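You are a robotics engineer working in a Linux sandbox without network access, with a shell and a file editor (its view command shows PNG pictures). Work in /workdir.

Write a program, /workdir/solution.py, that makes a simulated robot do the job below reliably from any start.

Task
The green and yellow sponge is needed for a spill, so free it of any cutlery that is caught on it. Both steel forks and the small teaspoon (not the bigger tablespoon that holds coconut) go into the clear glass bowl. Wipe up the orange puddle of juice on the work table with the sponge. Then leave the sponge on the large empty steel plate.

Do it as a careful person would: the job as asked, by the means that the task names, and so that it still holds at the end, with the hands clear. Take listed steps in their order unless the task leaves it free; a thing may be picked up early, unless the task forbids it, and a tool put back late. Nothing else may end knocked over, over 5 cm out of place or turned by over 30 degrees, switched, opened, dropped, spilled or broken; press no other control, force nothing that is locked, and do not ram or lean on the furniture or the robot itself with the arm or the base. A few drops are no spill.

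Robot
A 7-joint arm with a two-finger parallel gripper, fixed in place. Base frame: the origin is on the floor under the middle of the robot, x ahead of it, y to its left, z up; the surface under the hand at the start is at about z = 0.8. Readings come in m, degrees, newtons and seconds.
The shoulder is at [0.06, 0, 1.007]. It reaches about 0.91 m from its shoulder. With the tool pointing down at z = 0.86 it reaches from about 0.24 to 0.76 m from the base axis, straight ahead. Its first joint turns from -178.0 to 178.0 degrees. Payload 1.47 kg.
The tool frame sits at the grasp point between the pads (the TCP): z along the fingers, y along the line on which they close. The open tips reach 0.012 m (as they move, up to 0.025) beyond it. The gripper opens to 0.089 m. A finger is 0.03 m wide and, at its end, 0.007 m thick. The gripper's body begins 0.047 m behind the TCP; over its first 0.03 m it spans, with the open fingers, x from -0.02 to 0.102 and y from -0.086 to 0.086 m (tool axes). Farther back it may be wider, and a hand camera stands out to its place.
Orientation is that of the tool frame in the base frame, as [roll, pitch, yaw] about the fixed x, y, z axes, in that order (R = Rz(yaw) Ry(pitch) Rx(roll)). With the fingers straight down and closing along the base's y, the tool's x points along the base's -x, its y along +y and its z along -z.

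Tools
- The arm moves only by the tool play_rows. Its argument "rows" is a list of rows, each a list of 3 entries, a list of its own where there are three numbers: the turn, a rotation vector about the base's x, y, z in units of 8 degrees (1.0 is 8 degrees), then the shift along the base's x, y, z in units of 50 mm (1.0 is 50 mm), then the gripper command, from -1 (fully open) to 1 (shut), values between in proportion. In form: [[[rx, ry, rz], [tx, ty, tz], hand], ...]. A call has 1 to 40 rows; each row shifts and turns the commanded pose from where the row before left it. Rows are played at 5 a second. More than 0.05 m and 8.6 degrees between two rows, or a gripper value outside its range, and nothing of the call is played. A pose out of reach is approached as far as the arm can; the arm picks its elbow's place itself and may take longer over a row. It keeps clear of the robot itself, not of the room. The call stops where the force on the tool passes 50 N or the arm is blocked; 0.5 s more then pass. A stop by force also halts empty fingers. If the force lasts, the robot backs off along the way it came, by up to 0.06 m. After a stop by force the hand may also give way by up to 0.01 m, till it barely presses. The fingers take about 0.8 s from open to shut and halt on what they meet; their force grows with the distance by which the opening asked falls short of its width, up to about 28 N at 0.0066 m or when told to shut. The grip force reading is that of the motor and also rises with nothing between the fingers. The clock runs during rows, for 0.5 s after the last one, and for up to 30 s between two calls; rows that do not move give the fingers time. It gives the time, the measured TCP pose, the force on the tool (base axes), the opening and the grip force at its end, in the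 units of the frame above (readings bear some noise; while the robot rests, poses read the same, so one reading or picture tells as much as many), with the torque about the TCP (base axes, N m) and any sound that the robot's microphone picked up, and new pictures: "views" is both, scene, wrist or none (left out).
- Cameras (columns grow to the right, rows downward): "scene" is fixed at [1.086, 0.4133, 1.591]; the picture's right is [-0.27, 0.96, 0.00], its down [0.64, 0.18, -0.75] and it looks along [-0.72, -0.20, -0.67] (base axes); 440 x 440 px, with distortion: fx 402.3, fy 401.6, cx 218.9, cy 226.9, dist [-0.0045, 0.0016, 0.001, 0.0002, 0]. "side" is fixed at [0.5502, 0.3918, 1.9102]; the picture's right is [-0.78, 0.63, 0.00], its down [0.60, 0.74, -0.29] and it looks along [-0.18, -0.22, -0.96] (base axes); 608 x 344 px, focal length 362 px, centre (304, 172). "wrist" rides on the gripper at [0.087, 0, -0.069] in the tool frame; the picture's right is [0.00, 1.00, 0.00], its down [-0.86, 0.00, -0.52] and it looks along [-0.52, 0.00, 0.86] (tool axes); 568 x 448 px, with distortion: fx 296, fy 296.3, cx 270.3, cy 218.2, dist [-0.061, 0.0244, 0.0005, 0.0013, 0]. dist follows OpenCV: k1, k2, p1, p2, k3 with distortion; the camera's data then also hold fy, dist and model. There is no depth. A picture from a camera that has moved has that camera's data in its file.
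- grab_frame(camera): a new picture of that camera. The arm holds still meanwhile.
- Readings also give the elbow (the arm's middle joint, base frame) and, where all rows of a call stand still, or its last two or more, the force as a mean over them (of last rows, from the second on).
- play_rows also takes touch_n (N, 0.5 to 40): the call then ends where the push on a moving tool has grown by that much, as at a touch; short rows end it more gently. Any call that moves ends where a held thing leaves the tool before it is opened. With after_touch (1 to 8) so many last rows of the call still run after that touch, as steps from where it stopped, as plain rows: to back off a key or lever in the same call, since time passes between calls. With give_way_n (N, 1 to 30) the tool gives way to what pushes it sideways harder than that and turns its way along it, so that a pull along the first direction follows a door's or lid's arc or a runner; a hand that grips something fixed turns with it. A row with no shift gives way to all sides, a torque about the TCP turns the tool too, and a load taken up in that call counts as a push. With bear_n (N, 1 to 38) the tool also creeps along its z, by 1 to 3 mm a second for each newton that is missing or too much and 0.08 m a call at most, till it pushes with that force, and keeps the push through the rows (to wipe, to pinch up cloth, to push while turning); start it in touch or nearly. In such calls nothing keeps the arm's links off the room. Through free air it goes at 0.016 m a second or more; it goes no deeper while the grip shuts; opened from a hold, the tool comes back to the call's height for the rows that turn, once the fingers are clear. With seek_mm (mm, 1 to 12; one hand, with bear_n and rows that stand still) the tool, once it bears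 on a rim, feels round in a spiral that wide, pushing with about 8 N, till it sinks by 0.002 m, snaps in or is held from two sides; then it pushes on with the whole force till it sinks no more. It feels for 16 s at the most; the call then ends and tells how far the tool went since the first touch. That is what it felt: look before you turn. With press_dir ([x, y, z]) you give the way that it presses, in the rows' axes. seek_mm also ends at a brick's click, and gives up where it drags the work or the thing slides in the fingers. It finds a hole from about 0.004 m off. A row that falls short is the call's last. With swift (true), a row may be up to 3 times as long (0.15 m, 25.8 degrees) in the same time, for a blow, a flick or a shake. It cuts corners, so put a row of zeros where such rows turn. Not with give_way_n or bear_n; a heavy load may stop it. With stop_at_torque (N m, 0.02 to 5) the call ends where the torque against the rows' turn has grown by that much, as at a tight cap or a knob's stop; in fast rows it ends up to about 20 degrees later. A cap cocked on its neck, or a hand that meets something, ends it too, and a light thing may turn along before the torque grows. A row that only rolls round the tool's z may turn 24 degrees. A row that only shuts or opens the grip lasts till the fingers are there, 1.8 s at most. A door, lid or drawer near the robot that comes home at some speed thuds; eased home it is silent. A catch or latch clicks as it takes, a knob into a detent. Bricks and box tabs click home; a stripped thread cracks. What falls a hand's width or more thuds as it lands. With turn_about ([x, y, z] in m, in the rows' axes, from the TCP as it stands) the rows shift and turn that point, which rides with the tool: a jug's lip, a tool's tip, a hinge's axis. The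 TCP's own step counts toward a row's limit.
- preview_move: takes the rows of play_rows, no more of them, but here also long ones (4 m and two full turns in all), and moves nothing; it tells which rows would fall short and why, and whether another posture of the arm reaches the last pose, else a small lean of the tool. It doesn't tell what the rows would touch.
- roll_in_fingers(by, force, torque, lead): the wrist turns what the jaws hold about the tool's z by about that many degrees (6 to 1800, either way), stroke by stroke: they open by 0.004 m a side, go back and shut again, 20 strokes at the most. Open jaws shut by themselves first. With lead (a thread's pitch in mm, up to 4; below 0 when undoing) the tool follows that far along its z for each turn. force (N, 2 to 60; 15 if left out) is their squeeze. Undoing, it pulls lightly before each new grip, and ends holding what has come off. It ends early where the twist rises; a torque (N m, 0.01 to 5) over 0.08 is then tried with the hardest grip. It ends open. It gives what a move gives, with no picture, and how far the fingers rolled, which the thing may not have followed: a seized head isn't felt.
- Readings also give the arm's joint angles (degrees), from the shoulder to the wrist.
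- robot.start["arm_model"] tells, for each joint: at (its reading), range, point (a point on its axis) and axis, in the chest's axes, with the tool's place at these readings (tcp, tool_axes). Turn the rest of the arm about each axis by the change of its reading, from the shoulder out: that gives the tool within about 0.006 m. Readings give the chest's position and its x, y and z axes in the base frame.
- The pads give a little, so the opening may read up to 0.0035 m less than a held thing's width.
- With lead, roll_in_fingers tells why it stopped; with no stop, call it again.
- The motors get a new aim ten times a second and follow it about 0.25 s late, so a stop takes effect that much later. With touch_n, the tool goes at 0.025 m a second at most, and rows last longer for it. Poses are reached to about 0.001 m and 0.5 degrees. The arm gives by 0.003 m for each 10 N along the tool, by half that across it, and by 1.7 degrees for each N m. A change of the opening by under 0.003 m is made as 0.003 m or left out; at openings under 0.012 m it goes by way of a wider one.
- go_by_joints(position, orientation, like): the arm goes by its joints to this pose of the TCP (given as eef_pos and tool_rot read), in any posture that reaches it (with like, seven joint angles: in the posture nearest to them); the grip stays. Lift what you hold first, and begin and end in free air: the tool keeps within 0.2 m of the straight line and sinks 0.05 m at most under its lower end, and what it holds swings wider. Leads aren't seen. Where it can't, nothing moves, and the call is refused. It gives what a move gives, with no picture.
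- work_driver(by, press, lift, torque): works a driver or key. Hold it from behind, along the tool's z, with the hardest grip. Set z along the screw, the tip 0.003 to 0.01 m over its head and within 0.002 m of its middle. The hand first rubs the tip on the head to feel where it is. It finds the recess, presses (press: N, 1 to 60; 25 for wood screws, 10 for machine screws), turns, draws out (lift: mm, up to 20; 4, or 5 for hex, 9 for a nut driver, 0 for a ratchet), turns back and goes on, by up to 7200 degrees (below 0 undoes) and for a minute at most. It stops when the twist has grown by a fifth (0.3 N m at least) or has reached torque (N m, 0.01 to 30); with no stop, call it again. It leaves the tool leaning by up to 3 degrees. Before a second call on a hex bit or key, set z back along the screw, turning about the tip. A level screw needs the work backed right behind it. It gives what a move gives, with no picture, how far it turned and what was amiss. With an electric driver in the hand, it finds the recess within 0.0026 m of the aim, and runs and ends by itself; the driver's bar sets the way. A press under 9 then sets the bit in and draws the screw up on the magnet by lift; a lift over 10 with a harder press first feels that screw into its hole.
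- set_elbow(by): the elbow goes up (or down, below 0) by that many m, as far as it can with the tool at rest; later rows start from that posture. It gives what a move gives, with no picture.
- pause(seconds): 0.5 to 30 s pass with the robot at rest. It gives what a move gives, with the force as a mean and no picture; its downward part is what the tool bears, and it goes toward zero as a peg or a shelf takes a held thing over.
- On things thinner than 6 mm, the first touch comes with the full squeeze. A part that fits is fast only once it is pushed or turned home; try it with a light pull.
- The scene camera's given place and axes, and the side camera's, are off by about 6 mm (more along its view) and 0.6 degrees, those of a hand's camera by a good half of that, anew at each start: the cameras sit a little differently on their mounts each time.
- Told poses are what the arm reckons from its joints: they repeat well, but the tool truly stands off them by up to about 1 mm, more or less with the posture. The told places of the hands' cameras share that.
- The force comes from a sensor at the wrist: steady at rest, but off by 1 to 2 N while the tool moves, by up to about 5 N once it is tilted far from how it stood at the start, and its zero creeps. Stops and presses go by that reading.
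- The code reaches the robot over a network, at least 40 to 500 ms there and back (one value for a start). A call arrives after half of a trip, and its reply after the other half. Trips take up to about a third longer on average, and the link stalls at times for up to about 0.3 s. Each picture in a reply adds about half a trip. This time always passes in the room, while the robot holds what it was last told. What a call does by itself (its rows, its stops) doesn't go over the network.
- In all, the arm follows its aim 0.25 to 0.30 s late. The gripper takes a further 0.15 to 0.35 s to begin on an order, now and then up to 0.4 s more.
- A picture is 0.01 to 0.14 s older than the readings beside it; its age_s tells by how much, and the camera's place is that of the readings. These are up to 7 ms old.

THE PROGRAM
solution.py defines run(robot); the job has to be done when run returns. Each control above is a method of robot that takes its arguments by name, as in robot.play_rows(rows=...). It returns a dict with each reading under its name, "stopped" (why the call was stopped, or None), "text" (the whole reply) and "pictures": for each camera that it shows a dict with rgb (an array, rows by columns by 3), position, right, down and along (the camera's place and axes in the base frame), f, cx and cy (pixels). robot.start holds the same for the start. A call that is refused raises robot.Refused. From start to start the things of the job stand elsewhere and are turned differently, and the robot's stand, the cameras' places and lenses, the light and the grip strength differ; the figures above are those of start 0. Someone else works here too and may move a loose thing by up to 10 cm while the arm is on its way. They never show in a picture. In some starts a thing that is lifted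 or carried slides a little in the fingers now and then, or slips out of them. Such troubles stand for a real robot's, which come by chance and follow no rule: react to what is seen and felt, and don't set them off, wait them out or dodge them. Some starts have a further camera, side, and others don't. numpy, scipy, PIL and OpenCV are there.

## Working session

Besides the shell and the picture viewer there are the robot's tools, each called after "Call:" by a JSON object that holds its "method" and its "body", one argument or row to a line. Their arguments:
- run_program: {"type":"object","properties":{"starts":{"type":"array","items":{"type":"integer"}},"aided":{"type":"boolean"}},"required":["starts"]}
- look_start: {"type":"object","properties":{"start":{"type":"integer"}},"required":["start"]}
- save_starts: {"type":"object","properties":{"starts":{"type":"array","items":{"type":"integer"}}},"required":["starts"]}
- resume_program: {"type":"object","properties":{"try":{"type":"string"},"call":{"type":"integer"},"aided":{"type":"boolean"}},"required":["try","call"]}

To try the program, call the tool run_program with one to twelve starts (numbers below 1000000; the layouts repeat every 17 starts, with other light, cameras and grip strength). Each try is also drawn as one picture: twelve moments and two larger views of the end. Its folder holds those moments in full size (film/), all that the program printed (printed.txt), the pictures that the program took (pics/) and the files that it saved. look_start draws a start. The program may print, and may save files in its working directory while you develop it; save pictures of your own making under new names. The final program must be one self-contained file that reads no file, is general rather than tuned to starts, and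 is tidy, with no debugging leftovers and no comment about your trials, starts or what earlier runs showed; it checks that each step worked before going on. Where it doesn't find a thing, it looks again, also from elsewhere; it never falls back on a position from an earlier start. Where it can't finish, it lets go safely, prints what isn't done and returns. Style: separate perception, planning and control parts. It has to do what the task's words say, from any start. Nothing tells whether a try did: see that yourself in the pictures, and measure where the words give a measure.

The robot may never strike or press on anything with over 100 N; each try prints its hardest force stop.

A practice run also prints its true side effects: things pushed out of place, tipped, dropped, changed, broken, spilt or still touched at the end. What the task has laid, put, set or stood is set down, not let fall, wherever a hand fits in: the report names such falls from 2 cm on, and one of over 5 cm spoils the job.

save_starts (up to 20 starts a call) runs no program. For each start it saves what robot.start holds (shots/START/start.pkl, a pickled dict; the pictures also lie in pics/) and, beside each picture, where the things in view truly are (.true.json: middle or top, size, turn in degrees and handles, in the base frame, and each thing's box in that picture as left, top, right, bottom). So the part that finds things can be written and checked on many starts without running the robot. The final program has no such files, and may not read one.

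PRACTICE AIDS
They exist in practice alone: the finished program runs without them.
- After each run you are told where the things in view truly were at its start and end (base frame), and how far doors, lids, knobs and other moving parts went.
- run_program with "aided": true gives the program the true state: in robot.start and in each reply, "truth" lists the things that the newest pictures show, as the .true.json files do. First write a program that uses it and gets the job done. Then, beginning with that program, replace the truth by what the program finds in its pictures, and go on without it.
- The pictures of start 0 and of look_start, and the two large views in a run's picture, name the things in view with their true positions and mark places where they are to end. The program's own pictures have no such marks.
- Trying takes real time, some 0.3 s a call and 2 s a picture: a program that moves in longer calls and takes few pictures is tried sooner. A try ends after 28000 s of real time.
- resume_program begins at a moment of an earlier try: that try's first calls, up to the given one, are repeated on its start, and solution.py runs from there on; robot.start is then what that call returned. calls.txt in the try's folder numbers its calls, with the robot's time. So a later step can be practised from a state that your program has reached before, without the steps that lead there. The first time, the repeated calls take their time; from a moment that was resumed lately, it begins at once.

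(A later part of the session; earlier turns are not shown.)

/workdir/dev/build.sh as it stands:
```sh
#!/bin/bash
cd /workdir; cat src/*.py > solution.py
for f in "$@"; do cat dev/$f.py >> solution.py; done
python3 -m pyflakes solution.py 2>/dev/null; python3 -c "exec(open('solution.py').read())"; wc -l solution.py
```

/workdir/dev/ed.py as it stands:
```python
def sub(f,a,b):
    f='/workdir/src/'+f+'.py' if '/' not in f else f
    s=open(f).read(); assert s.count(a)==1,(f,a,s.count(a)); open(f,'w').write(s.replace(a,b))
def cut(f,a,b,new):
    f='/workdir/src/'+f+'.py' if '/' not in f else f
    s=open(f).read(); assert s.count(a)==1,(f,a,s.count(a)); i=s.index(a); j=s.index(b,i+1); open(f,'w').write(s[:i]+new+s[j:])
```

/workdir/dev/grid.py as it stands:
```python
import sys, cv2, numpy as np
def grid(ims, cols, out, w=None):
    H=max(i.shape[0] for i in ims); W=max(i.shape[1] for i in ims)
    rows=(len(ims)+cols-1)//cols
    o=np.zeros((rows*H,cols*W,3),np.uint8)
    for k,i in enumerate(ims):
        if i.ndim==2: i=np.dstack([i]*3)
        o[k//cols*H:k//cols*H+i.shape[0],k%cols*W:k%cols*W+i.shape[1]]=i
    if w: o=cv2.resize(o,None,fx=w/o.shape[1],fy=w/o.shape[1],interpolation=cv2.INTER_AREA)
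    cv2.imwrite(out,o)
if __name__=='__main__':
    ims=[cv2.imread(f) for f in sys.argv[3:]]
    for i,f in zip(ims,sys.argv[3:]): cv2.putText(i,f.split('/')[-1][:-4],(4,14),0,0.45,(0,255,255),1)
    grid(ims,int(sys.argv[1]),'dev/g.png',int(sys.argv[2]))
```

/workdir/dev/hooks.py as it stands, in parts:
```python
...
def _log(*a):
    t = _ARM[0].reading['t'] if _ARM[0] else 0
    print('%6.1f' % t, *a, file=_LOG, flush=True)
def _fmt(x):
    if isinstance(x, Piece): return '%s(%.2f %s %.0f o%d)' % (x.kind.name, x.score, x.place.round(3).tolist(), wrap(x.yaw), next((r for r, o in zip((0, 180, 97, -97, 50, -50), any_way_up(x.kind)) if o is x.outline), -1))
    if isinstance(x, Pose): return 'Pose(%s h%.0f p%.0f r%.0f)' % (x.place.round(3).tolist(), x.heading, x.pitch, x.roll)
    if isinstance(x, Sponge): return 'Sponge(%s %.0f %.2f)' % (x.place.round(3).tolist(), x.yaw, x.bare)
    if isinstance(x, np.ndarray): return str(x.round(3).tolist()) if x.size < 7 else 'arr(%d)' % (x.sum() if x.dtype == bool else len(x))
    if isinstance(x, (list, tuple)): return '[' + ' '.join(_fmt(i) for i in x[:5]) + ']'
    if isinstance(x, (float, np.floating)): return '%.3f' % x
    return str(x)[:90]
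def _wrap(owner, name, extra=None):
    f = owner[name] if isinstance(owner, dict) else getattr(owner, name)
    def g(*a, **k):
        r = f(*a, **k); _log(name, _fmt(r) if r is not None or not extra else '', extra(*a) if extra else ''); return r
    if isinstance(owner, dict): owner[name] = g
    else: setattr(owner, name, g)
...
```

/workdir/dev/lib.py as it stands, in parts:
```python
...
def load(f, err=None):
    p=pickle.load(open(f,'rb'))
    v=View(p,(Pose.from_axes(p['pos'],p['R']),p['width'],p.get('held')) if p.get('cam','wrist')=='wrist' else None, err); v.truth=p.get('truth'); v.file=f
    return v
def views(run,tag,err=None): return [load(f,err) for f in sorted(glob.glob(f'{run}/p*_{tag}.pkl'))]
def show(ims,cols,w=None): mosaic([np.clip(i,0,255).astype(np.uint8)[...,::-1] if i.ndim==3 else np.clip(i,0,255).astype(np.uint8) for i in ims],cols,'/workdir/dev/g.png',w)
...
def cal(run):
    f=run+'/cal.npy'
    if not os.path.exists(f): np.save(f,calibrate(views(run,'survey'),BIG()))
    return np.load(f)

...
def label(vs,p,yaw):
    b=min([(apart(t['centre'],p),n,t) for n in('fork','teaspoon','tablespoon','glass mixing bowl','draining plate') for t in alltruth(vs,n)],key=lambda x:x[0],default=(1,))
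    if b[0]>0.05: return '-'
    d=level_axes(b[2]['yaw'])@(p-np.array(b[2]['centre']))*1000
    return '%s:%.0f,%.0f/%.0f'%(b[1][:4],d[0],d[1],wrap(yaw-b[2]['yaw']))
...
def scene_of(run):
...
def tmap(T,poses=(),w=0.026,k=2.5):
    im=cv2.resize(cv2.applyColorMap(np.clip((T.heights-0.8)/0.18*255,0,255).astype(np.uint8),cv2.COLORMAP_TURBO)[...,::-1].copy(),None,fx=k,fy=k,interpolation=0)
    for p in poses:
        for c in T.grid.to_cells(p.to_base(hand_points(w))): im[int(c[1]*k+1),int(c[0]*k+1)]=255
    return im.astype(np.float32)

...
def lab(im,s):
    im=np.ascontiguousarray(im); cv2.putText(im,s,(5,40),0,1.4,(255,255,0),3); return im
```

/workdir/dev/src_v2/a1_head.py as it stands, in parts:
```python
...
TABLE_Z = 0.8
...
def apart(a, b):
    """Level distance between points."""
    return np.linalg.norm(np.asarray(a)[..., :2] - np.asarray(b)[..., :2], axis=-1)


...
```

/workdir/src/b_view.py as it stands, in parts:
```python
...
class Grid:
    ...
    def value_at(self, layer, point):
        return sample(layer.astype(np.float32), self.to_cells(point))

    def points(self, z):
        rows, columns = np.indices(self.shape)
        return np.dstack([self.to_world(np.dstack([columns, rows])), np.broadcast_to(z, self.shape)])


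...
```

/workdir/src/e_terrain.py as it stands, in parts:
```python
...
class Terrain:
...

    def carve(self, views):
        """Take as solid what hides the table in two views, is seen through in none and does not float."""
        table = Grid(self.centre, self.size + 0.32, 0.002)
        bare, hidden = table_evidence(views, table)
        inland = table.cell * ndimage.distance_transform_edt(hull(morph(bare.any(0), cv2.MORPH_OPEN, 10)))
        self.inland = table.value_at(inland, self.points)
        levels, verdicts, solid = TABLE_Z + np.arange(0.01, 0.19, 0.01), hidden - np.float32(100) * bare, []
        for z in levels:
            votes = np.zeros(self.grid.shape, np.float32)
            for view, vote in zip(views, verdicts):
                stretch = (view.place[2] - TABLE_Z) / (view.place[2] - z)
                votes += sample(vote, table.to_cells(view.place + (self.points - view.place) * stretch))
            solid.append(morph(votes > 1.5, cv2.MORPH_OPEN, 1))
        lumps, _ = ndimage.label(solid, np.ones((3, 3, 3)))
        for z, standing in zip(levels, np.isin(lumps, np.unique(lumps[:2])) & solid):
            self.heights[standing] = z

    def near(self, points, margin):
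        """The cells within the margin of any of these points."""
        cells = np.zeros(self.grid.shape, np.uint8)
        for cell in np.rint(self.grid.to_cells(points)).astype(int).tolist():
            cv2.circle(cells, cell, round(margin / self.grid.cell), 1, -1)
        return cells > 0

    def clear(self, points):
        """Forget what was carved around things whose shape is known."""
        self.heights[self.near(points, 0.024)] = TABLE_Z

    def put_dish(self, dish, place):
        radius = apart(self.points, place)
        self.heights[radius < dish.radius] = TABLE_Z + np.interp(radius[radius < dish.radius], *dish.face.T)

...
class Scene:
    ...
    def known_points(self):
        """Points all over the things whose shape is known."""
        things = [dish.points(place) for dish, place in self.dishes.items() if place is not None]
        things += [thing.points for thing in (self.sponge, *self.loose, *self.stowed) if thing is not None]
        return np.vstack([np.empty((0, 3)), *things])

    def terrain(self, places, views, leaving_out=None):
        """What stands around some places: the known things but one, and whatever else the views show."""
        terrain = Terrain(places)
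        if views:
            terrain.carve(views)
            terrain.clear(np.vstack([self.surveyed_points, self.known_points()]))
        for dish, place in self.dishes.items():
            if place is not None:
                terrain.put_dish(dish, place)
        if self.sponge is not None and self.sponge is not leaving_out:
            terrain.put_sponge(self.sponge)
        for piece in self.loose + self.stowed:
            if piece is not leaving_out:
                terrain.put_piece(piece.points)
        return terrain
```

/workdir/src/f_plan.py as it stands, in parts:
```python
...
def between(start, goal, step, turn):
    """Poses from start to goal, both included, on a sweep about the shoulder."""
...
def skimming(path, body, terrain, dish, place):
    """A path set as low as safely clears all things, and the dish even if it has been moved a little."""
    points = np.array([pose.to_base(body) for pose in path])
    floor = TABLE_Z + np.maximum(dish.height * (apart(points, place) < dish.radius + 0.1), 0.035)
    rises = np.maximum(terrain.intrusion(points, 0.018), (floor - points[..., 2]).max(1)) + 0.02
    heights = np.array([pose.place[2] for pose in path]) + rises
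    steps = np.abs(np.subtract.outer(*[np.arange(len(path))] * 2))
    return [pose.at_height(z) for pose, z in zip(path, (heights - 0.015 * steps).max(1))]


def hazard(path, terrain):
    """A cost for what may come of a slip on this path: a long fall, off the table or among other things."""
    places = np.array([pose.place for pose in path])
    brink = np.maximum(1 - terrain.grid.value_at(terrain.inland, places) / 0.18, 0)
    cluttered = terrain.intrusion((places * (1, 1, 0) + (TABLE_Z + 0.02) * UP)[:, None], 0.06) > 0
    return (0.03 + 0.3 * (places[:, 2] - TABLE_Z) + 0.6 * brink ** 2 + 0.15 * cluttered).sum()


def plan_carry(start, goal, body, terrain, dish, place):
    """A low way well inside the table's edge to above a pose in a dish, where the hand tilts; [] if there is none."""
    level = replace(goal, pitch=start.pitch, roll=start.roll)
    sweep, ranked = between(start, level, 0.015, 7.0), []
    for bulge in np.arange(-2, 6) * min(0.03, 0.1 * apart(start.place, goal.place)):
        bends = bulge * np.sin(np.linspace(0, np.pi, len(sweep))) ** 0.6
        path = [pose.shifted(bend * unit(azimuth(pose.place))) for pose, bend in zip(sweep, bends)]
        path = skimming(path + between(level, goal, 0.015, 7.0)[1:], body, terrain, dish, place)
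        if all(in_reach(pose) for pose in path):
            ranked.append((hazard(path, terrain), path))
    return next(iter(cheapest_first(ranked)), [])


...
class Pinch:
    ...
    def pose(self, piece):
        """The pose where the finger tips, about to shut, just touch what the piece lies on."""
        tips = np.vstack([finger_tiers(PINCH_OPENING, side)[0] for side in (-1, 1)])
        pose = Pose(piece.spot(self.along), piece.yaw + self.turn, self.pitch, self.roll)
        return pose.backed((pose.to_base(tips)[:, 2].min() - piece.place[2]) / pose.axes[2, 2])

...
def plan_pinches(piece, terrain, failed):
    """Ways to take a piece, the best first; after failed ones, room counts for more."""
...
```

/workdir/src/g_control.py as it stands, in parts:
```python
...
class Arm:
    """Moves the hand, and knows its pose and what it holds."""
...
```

View /workdir/dev/g.png

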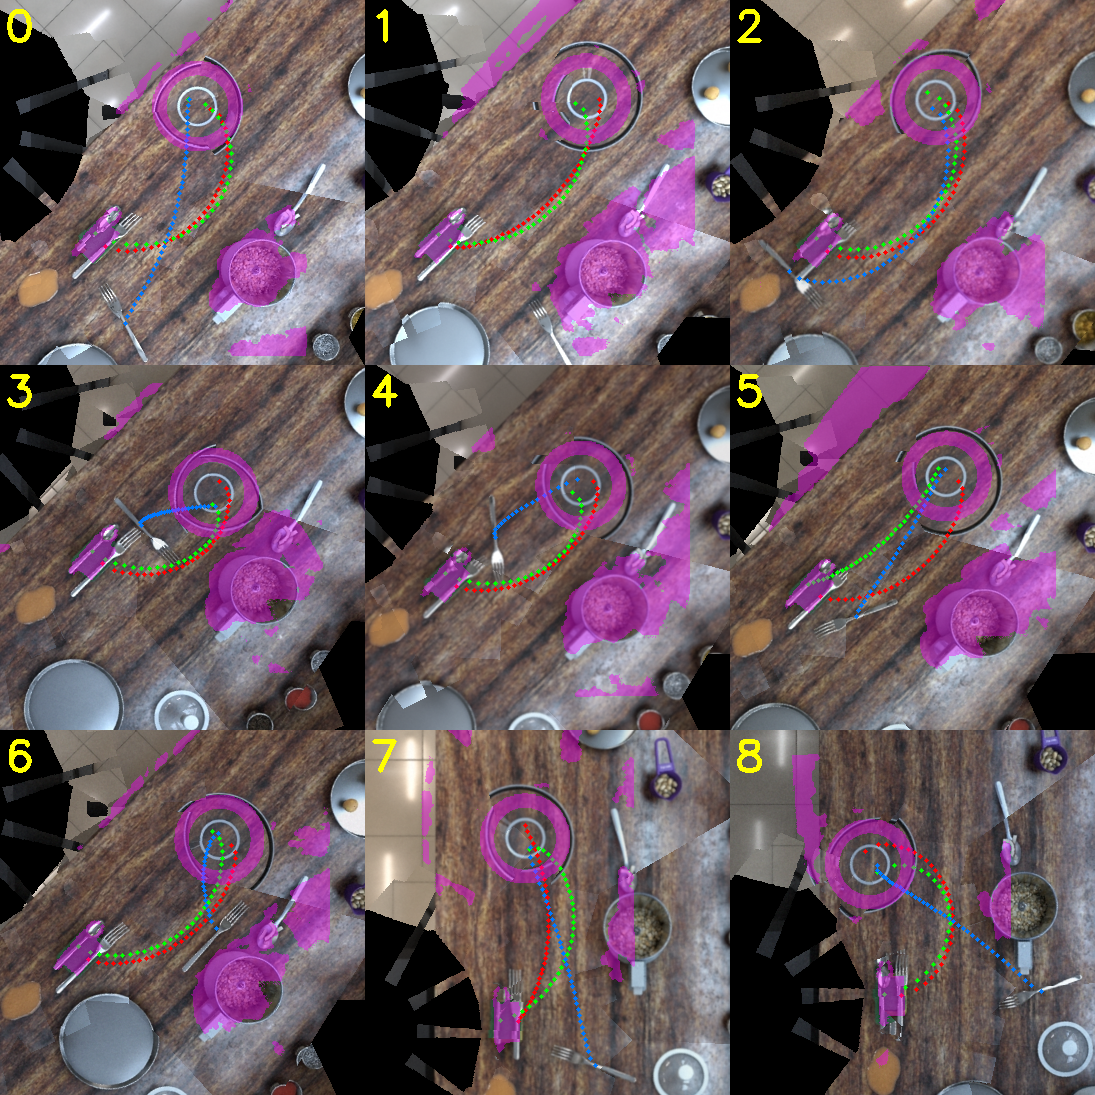

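```bash
cd /workdir && cat > /tmp/e.py <<'E'
exec(open('/workdir/dev/ed.py').read())
cut('f_plan','def hazard(','def plan_carry','''def hazard(path, terrain):
    """A cost for what may come of a slip on this path: a long fall, or one near the table's edge."""
    places = np.array([pose.place for pose in path])
    brink = np.maximum(1 - terrain.grid.value_at(terrain.inland, places) / 0.2, 0)
    return (20 * (places[:, 2] - TABLE_Z) ** 2 + 2 * brink ** 2).sum()


''')
sub('f_plan','np.arange(-2, 6) * min(0.03, 0.1 * apart(start.place, goal.place))','np.arange(-8, 5) * 0.05 * apart(start.place, goal.place)')
sub('f_plan','np.sin(np.linspace(0, np.pi, len(sweep))) ** 0.6','np.sin(np.linspace(0, np.pi, len(sweep)))')
E
python3 /tmp/e.py && dev/build.sh && python3 dev/t47.py 9 10 11 12 13 14 15 16 && python3 dev/t47.py 0 1 2 3 4 5 6 7 8
```

```text
1760 solution.py
9 fork h 90->-61 n 46 t 0.7 0.1 0.1 goal z 0.868 z [8, 8, 8, 8, 8, 13, 15, 17, 15, 13, 13, 16] end 0.969 inl [20, 25, 27, 28, 25, 21, 15, 10]
9 teaspoon h 91->19 n 39 t 0.7 0.1 0.0 goal z 0.861 z [8, 8, 8, 8, 10, 13, 13, 13, 13, 13] end 0.943 inl [17, 23, 27, 27, 24, 17, 9]
9 fork h -54->-161 n 28 t 0.7 0.1 0.0 goal z 0.877 z [8, 9, 13, 13, 13, 13, 14] end 0.959 inl [23, 24, 21, 13, 5]
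10 fork h 90->-49 n 29 t 0.7 0.1 0.0 goal z 0.871 z [13, 13, 13, 13, 13, 13, 14, 17] end 0.969 inl [20, 25, 25, 20, 14]
10 teaspoon h 92->31 n 22 t 0.6 0.1 0.0 goal z 0.862 z [12, 13, 13, 13, 13, 14] end 0.943 inl [16, 21, 19, 12]
10 fork h 66->71 n 30 t 0.8 0.1 0.0 goal z 0.877 z [8, 9, 13, 13, 13, 13, 13, 15] end 0.959 inl [32, 33, 30, 23, 13]
11 fork h 136->6 n 39 t 0.8 0.1 0.0 goal z 0.868 z [8, 8, 8, 8, 8, 13, 13, 13, 13, 15] end 0.969 inl [21, 19, 18, 19, 22, 25, 27]
11 teaspoon h 136->86 n 32 t 0.8 0.1 0.0 goal z 0.862 z [8, 8, 8, 12, 13, 13, 13, 13] end 0.943 inl [17, 19, 20, 21, 23, 23]
11 fork h 210->126 n 33 t 0.9 0.1 0.1 goal z 0.884 z [17, 21, 18, 13, 13, 13, 13, 13, 16] end 0.965 inl [34, 28, 21, 19, 21, 23]
12 fork h 135->16 n 45 t 0.9 0.1 0.1 goal z 0.868 z [8, 8, 8, 8, 8, 9, 15, 21, 23, 17, 14, 17] end 0.969 inl [20, 19, 18, 18, 19, 20, 21, 21]
12 teaspoon h 137->-64 n 40 t 1.0 0.1 0.1 goal z 0.861 z [8, 8, 8, 8, 8, 13, 19, 23, 22, 18] end 0.943 inl [17, 22, 26, 27, 26, 22, 17]
12 fork h -61->-104 n 43 t 1.0 0.1 0.1 goal z 0.878 z [8, 8, 8, 8, 10, 13, 13, 14, 17, 14, 15] end 0.959 inl [35, 29, 24, 20, 18, 18, 17, 16]
13 fork h 135->47 n 25 t 0.9 0.1 0.0 goal z 0.867 z [13, 13, 13, 13, 13, 14, 17] end 0.969 inl [21, 25, 24, 16, 15]
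13 teaspoon h 136->-33 n 28 t 0.7 0.1 0.0 goal z 0.861 z [12, 13, 13, 13, 13, 13, 13] end 0.943 inl [17, 21, 22, 18, 11]
13 fork h 132->-73 n 36 t 0.7 0.1 0.0 goal z 0.879 z [8, 8, 13, 13, 13, 15, 13, 13, 14] end 0.959 inl [33, 31, 29, 24, 18, 11]
14 fork h 90->-1 n 42 t 0.7 0.1 0.1 goal z 0.867 z [8, 8, 8, 8, 12, 13, 13, 13, 13, 13, 16] end 0.969 inl [20, 25, 28, 29, 26, 20, 14]
14 teaspoon h 91->-61 n 42 t 0.6 0.1 0.0 goal z 0.862 z [8, 8, 8, 8, 12, 13, 13, 13, 15, 13, 14] end 0.943 inl [16, 22, 26, 27, 25, 20, 13]
14 fork h -97->-101 n 45 t 0.8 0.1 0.1 goal z 0.878 z [8, 8, 8, 8, 9, 13, 13, 13, 13, 13, 13, 16] end 0.959 inl [30, 30, 29, 27, 24, 20, 15, 10]
15 fork h 136->2 n 33 t 0.8 0.1 0.1 goal z 0.868 z [8, 9, 13, 13, 13, 13, 13, 14, 17] end 0.969 inl [20, 27, 29, 26, 20, 15]
15 teaspoon h 136->82 n 26 t 0.8 0.1 0.0 goal z 0.862 z [8, 10, 13, 13, 13, 13, 14] end 0.943 inl [17, 23, 24, 19, 12]
15 fork h -69->122 n 33 t 0.7 0.1 0.0 goal z 0.877 z [8, 8, 8, 13, 13, 13, 13, 13, 16] end 0.959 inl [28, 30, 29, 25, 17, 12]
16 fork h 135->22 n 44 t 0.8 0.1 0.1 goal z 0.868 z [8, 8, 8, 8, 8, 8, 13, 13, 13, 13, 15] end 0.969 inl [20, 19, 18, 19, 20, 22, 24, 23]
16 teaspoon h 135->-58 n 40 t 0.9 0.1 0.0 goal z 0.861 z [8, 8, 8, 8, 8, 10, 13, 13, 13, 13] end 0.943 inl [16, 22, 26, 28, 27, 24, 20]
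16 fork h -118->-98 n 42 t 0.9 0.1 0.1 goal z 0.879 z [8, 8, 8, 8, 8, 10, 13, 13, 13, 13, 15] end 0.959 inl [34, 29, 24, 21, 19, 19, 19]
0 fork h 135->15 n 36 t 0.9 0.1 0.0 goal z 0.867 z [8, 8, 12, 13, 13, 13, 13, 13, 15] end 0.969 inl [20, 25, 27, 25, 21, 14]
0 teaspoon h 136->-65 n 32 t 0.8 0.1 0.0 goal z 0.862 z [8, 8, 10, 13, 13, 13, 13, 13] end 0.943 inl [16, 22, 24, 22, 16, 10]
0 fork h 61->-105 n 43 t 0.8 0.1 0.0 goal z 0.878 z [8, 8, 8, 8, 9, 13, 13, 13, 13, 13, 15] end 0.959 inl [34, 31, 27, 24, 20, 16, 11, 10]
1 fork h 135->1 n 43 t 0.9 0.1 0.1 goal z 0.868 z [8, 8, 8, 8, 8, 11, 17, 22, 21, 15, 15] end 0.969 inl [21, 21, 20, 21, 21, 22, 22, 22]
1 teaspoon h 137->81 n 37 t 0.9 0.1 0.0 goal z 0.862 z [8, 8, 8, 8, 13, 13, 13, 13, 13, 14] end 0.943 inl [18, 25, 29, 31, 28, 23, 19]
1 fork h 61->-99 n 0 t 1.0 0.1 0.0 goal z 0.882 z []  inl 
2 fork h 135->16 n 39 t 1.0 0.1 0.1 goal z 0.868 z [8, 8, 8, 12, 13, 13, 13, 13, 13, 15] end 0.969 inl [20, 25, 27, 27, 24, 19, 16]
2 teaspoon h 136->-64 n 35 t 1.0 0.1 0.1 goal z 0.861 z [8, 8, 8, 9, 13, 13, 13, 13, 13] end 0.943 inl [17, 23, 27, 26, 21, 14]
2 fork h 226->116 n 43 t 1.1 0.1 0.1 goal z 0.880 z [8, 8, 8, 8, 8, 8, 13, 13, 13, 13, 15] end 0.959 inl [17, 24, 28, 30, 28, 23, 17, 14]
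3 fork h 135->-62 n 35 t 0.8 0.1 0.1 goal z 0.868 z [12, 13, 9, 13, 13, 13, 13, 13, 15] end 0.969 inl [21, 19, 18, 19, 23, 26]
3 teaspoon h 135->18 n 25 t 0.7 0.1 0.0 goal z 0.861 z [8, 8, 10, 13, 13, 14, 14] end 0.943 inl [17, 16, 18, 24, 29]
3 fork h -134->58 n 33 t 0.6 0.1 0.0 goal z 0.884 z [13, 13, 13, 13, 13, 13, 16, 22, 19] end 0.989 inl [20, 20, 20, 23, 26, 29]
4 fork h 135->-16 n 37 t 0.9 0.1 0.1 goal z 0.868 z [8, 8, 8, 8, 12, 13, 13, 13, 14, 17] end 0.969 inl [20, 19, 19, 21, 24, 26, 26]
4 teaspoon h 137->64 n 29 t 0.9 0.1 0.0 goal z 0.861 z [8, 8, 8, 13, 13, 13, 13, 14] end 0.943 inl [17, 17, 19, 21, 24]
4 fork h -95->-116 n 22 t 0.6 0.1 0.0 goal z 0.877 z [13, 13, 13, 13, 13, 15] end 0.959 inl [17, 24, 25, 23]
5 fork h 135->23 n 37 t 0.9 0.1 0.1 goal z 0.868 z [8, 8, 8, 8, 13, 13, 13, 13, 14, 17] end 0.969 inl [20, 18, 18, 19, 21, 23, 23]
5 teaspoon h 136->-57 n 34 t 0.9 0.1 0.0 goal z 0.861 z [8, 8, 8, 8, 13, 13, 13, 13, 14] end 0.943 inl [16, 19, 21, 21, 21, 19]
5 fork h -21->-97 n 33 t 0.9 0.1 0.0 goal z 0.878 z [8, 9, 13, 13, 13, 13, 13, 13, 16] end 0.959 inl [29, 27, 24, 23, 21, 19]
6 fork h 135->27 n 38 t 0.9 0.1 0.1 goal z 0.868 z [8, 8, 8, 8, 10, 13, 13, 13, 13, 16] end 0.969 inl [21, 18, 17, 18, 21, 25, 26]
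6 teaspoon h 136->-53 n 34 t 0.8 0.1 0.0 goal z 0.861 z [8, 8, 8, 8, 13, 13, 13, 13, 14] end 0.943 inl [17, 20, 22, 23, 23, 21]
6 fork h 133->-13 n 25 t 0.5 0.1 0.0 goal z 0.890 z [14, 14, 14, 14, 14, 14, 16] end 0.956 inl [30, 25, 21, 21, 22]
7 fork h 90->-90 n 43 t 0.6 0.1 0.1 goal z 0.868 z [8, 8, 8, 8, 8, 10, 13, 13, 13, 13, 15] end 0.969 inl [20, 20, 20, 21, 22, 23, 22, 22]
7 teaspoon h 91->-10 n 35 t 0.6 0.1 0.0 goal z 0.861 z [8, 8, 8, 8, 10, 13, 13, 13, 13] end 0.943 inl [17, 18, 20, 21, 23, 23]
7 fork h 20->30 n 41 t 0.9 0.1 0.1 goal z 0.878 z [8, 8, 8, 8, 8, 8, 10, 13, 13, 13, 16] end 0.959 inl [35, 28, 21, 18, 18, 21, 23]
8 fork h 90->-109 n 35 t 0.7 0.1 0.0 goal z 0.867 z [11, 13, 13, 13, 13, 13, 13, 13, 15] end 0.969 inl [20, 24, 25, 23, 18, 12]
8 teaspoon h 91->-29 n 24 t 0.6 0.1 0.0 goal z 0.861 z [9, 13, 13, 13, 13, 13] end 0.943 inl [16, 22, 23, 18]
8 fork h -20->11 n 42 t 1.0 0.1 0.1 goal z 0.878 z [21, 18, 17, 14, 13, 13, 13, 13, 13, 13, 15] end 0.959 inl [27, 37, 26, 19, 15, 14, 15]
```

View /workdir/dev/g.png

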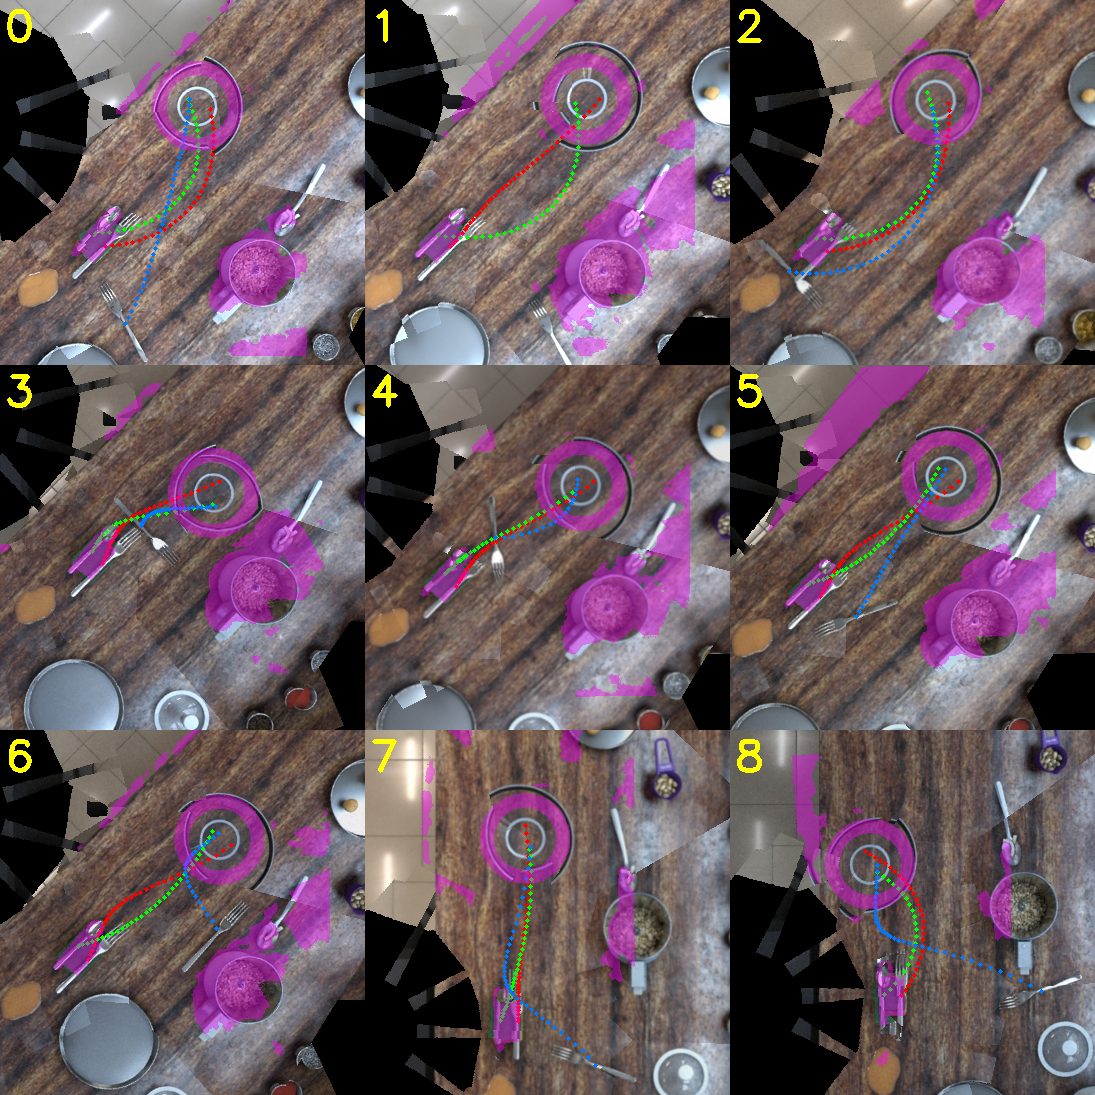

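```bash
cd /workdir && cat > /tmp/e.py <<'E'
exec(open('/workdir/dev/ed.py').read())
sub('e_terrain','''    def carve(self, views):
        """Take as solid what hides the table in two views, is seen through in none and does not float."""''',
'''    def carve(self, views, known_points):
        """Away from known things, take as solid what stands on the table, hides it in two views and bares it in none."""''')
sub('e_terrain','''        """Away from known things, take as solid what stands on the table, hides it in two views and bares it in none."""''',
'''        """Besides the known things, take as solid what hides the table in two views and is seen through in none."""''')
sub('e_terrain','''        lumps, _ = ndimage.label(solid, np.ones((3, 3, 3)))
        for z, standing in zip(levels, np.isin(lumps, np.unique(lumps[:2])) & solid):
            self.heights[standing] = z
''','''        lumps, _ = ndimage.label(solid & ~self.near(known_points, 0.024), np.ones((3, 3, 3)))
        on_table = np.setdiff1d(lumps[:2], [0])
        for z, layer in zip(levels, lumps):
            self.heights[np.isin(layer, on_table)] = z
''')
cut('e_terrain','    def clear(self, points):','    def put_dish','')
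sub('e_terrain','''            terrain.carve(views)
            terrain.clear(np.vstack([self.surveyed_points, self.known_points()]))
''','''            terrain.carve(views, np.vstack([self.surveyed_points, self.known_points()]))
''')
sub('f_plan','(floor - points[..., 2]).max(1)) + 0.02','(floor - points[..., 2]).max(1)) + 0.025')
sub('f_plan','dish.radius + 0.1), 0.035)','dish.radius + 0.1), 0.03)')
sub('f_plan','heights - 0.015 * steps','heights - 0.018 * steps')
sub('f_plan','between(start, level, 0.015, 7.0)','between(start, level, 0.018, 7.0)')
sub('f_plan','between(level, goal, 0.015, 7.0)','between(level, goal, 0.018, 7.0)')
E
python3 /tmp/e.py && dev/build.sh && python3 dev/t47.py 1 3 8 9 11 12 | cut -c1-130; cat > dev/t49.py <<'E'
# pinch plans: old terrain against new
exec(open('/workdir/dev/lib.py').read())
old={}; exec(compile(''.join(open(f).read() for f in sorted(glob.glob('/workdir/dev/src_v2/*.py'))),'OLD','exec'),old)
by=pickle.load(open('/workdir/dev/by.pk','rb'))
ims=[]
for k in range(17):
    r=by[k]; S=scene_of(r); p=[q for q in S.loose if not q.is_on_sponge][0]
    vs=[v for v in views(r,'pickup',cal(r)) if apart(v.place,p.place)<0.16 and v.tool[0].place[2]>0.97][-3:]
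    T=S.terrain([p.place],S.survey_views+vs,p)
    O=old['Terrain'](p.place); O.carve(S.survey_views+vs); O.clear(np.vstack([S.surveyed_points,S.known_points()]))
    N=S.terrain([p.place],[],p); O.heights=np.maximum(O.heights,N.heights)
    a,b=plan_pinches(p,O,[])[0],plan_pinches(p,T,[])[0]
    print(k,len(vs),'same' if a==b else (a,b))
    if k in (1,6,8,11,12,16): ims+=[lab(tmap(O,k=1.8),str(k)),tmap(T,k=1.8)]
show(ims,4)
E
python3 dev/t49.py
```

```text
1756 solution.py
1 fork h 135->1 n 37 t 1.0 0.1 0.0 goal z 0.868 z [9, 9, 8, 8, 8, 14, 14, 14, 14, 17] end 0.974 inl [21, 19, 18, 19, 21, 22, 22]
1 teaspoon h 137->81 n 31 t 1.0 0.1 0.0 goal z 0.862 z [8, 8, 8, 8, 14, 14, 14, 14] end 0.948 inl [18, 18, 19, 19, 19, 19]
1 fork h 61->-99 n 0 t 0.8 0.1 0.0 goal z 0.882 z []  inl 
3 fork h 135->-62 n 35 t 0.6 0.1 0.0 goal z 0.868 z [13, 13, 9, 14, 14, 14, 14, 14, 16] end 0.974 inl [21, 19, 18, 19, 23, 26]
3 teaspoon h 135->18 n 21 t 0.7 0.1 0.0 goal z 0.861 z [8, 8, 10, 14, 14, 15] end 0.948 inl [17, 15, 19, 29]
3 fork h -134->58 n 33 t 0.6 0.1 0.0 goal z 0.884 z [14, 14, 14, 14, 14, 14, 16, 23, 19] end 0.994 inl [20, 20, 20, 23, 26, 29]
8 fork h 90->-109 n 35 t 0.7 0.1 0.1 goal z 0.867 z [11, 14, 14, 14, 14, 14, 14, 14, 16] end 0.974 inl [20, 24, 25, 23, 18, 12]
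8 teaspoon h 91->-29 n 21 t 0.7 0.1 0.0 goal z 0.861 z [10, 14, 14, 14, 14, 15] end 0.948 inl [16, 23, 22, 15]
8 fork h -20->11 n 36 t 1.1 0.1 0.1 goal z 0.878 z [21, 17, 19, 14, 14, 14, 14, 14, 14] end 0.964 inl [27, 35, 23, 16, 14, 15]
9 fork h 90->-61 n 40 t 0.9 0.1 0.1 goal z 0.868 z [9, 8, 8, 8, 13, 14, 17, 14, 14, 15] end 0.974 inl [20, 25, 28, 27, 22, 16, 10]
9 teaspoon h 91->19 n 33 t 1.0 0.1 0.0 goal z 0.861 z [8, 8, 8, 8, 14, 14, 14, 14, 15] end 0.948 inl [17, 24, 28, 26, 19, 9]
9 fork h -54->-161 n 25 t 0.8 0.1 0.0 goal z 0.877 z [8, 10, 14, 14, 14, 14, 16] end 0.964 inl [23, 24, 19, 9, 5]
11 fork h 136->6 n 33 t 1.0 0.1 0.0 goal z 0.868 z [9, 9, 9, 8, 14, 14, 14, 14, 17] end 0.974 inl [21, 18, 18, 21, 25, 27]
11 teaspoon h 136->86 n 27 t 1.1 0.1 0.0 goal z 0.862 z [8, 8, 8, 14, 14, 14, 14] end 0.948 inl [17, 18, 19, 21, 23]
11 fork h 210->126 n 29 t 1.1 0.1 0.0 goal z 0.884 z [18, 22, 16, 14, 14, 14, 14, 17] end 0.970 inl [34, 27, 19, 19, 23]
12 fork h 135->16 n 38 t 1.0 0.1 0.0 goal z 0.868 z [8, 9, 9, 8, 8, 14, 14, 14, 14, 17] end 0.974 inl [20, 19, 18, 19, 20, 21, 21]
12 teaspoon h 137->-64 n 34 t 1.0 0.1 0.0 goal z 0.861 z [8, 8, 8, 8, 9, 14, 14, 14, 14] end 0.948 inl [17, 19, 21, 21, 20, 17]
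12 fork h -61->-104 n 37 t 1.0 0.1 0.0 goal z 0.878 z [8, 8, 8, 8, 14, 14, 14, 14, 14, 16] end 0.964 inl [35, 30, 24, 21, 19, 18, 
0 1 same
1 1 (Pinch(along=-0.003, turn=180, pitch=12, roll=0), Pinch(along=-0.003, turn=180, pitch=12, roll=-17))
2 3 same
3 3 same
4 3 same
5 2 same
6 3 same
7 1 same
8 1 same
9 1 same
10 2 same
11 1 same
12 1 same
13 1 same
14 1 same
15 2 same
16 1 same
```

View /workdir/dev/g.png

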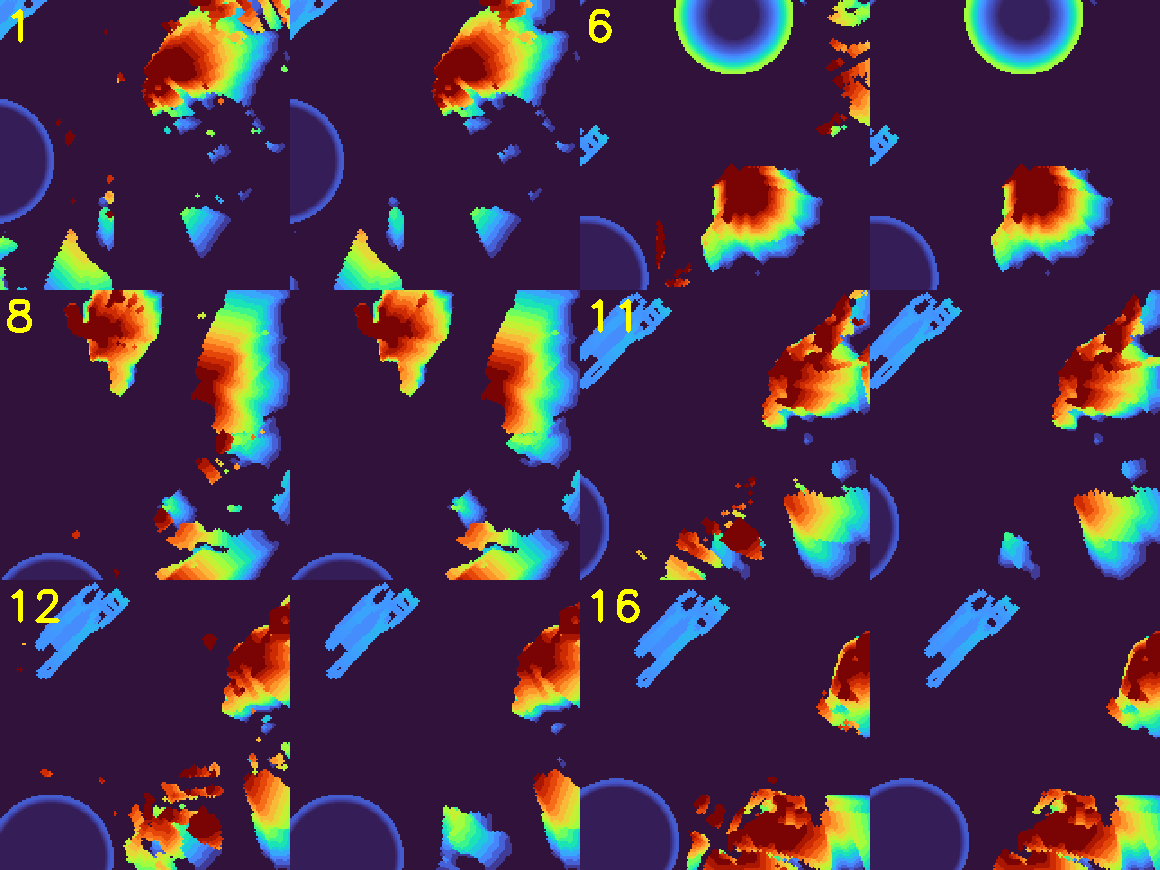

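```bash
cd /workdir && python3 - <<'E'
import json,glob
seen={}
for f in sorted(glob.glob('shots/*/pics/*.true.json'))[:12]:
    d=json.load(open(f)); d=d if isinstance(d,list) else d.get('things',d)
    for t in d:
        seen.setdefault(t['name'],t)
for n,t in seen.items(): print(n,{k:v for k,v in t.items() if k in('centre','top','size')})
E
```

```text
fork {'centre': [0.364, 0.262, 0.838], 'size': [0.195, 0.025, 0.022]}
glass mixing bowl {'centre': [0.563, -0.045, 0.844], 'size': [0.193, 0.193, 0.089]}
teaspoon {'centre': [0.34, 0.232, 0.838], 'size': [0.14, 0.029, 0.014]}
sponge {'centre': [0.347, 0.247, 0.816]}
draining plate {'centre': [0.297, 0.58, 0.809], 'size': [0.21, 0.205, 0.019]}
pulse button {'centre': [0.43, 0.687, 0.874]}
speed dial {'centre': [0.389, 0.721, 0.868]}
lid latch {'centre': [0.614, 0.381, 0.904]}
grinder jar lid {'centre': [0.53, 0.601, 0.823], 'size': [0.119, 0.119, 0.047]}
kitchen scale tare button {'centre': [0.114, 0.688, 0.819]}
drive coupler {'centre': [0.473, 0.785, 0.954]}
grinder jar {'centre': [0.652, -0.188, 0.856], 'size': [0.177, 0.131, 0.112]}
jar spindle {'centre': [0.652, -0.211, 0.831]}
kitchen scale {'centre': [0.095, 0.824, 0.809], 'size': [0.17, 0.22, 0.018]}
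```

```bash
cd /workdir && cat > /tmp/e.py <<'E'
exec(open('/workdir/dev/ed.py').read())
sub('f_plan','dish.radius + 0.1), 0.03)','dish.radius + 0.1), 0.045)')
sub('f_plan','''    """A path set as low as safely clears all things, and the dish even if it has been moved a little."""''',
'''    """A path set just high enough to clear what is seen, low things that are not, and the dish if it is moved."""''')
E
python3 /tmp/e.py && cat >> dev/hooks.py <<'E'
_wrap(globals(), 'plan_carry', lambda *a: '')
_pc = plan_carry
def plan_carry(*a):
    import io
    global _LOG
    keep, _LOG = _LOG, io.StringIO(); p = _pc(*a); _LOG = keep
    _log('carry', len(p), [round(q.place[2] * 100 - 80) for q in p[::4]], _fmt(p[-1]) if p else ''); return p
_gl = Arm.glide
def _g(self, stops):
    ok = _gl(self, stops)
    if not ok: _log('   GLIDE FAILED', _fmt(self.pose), '->', _fmt(stops[-1]), self.reading['joint angles'])
    return ok
Arm.glide = _g
E
dev/build.sh hooks
```

```text
1851 solution.py
```

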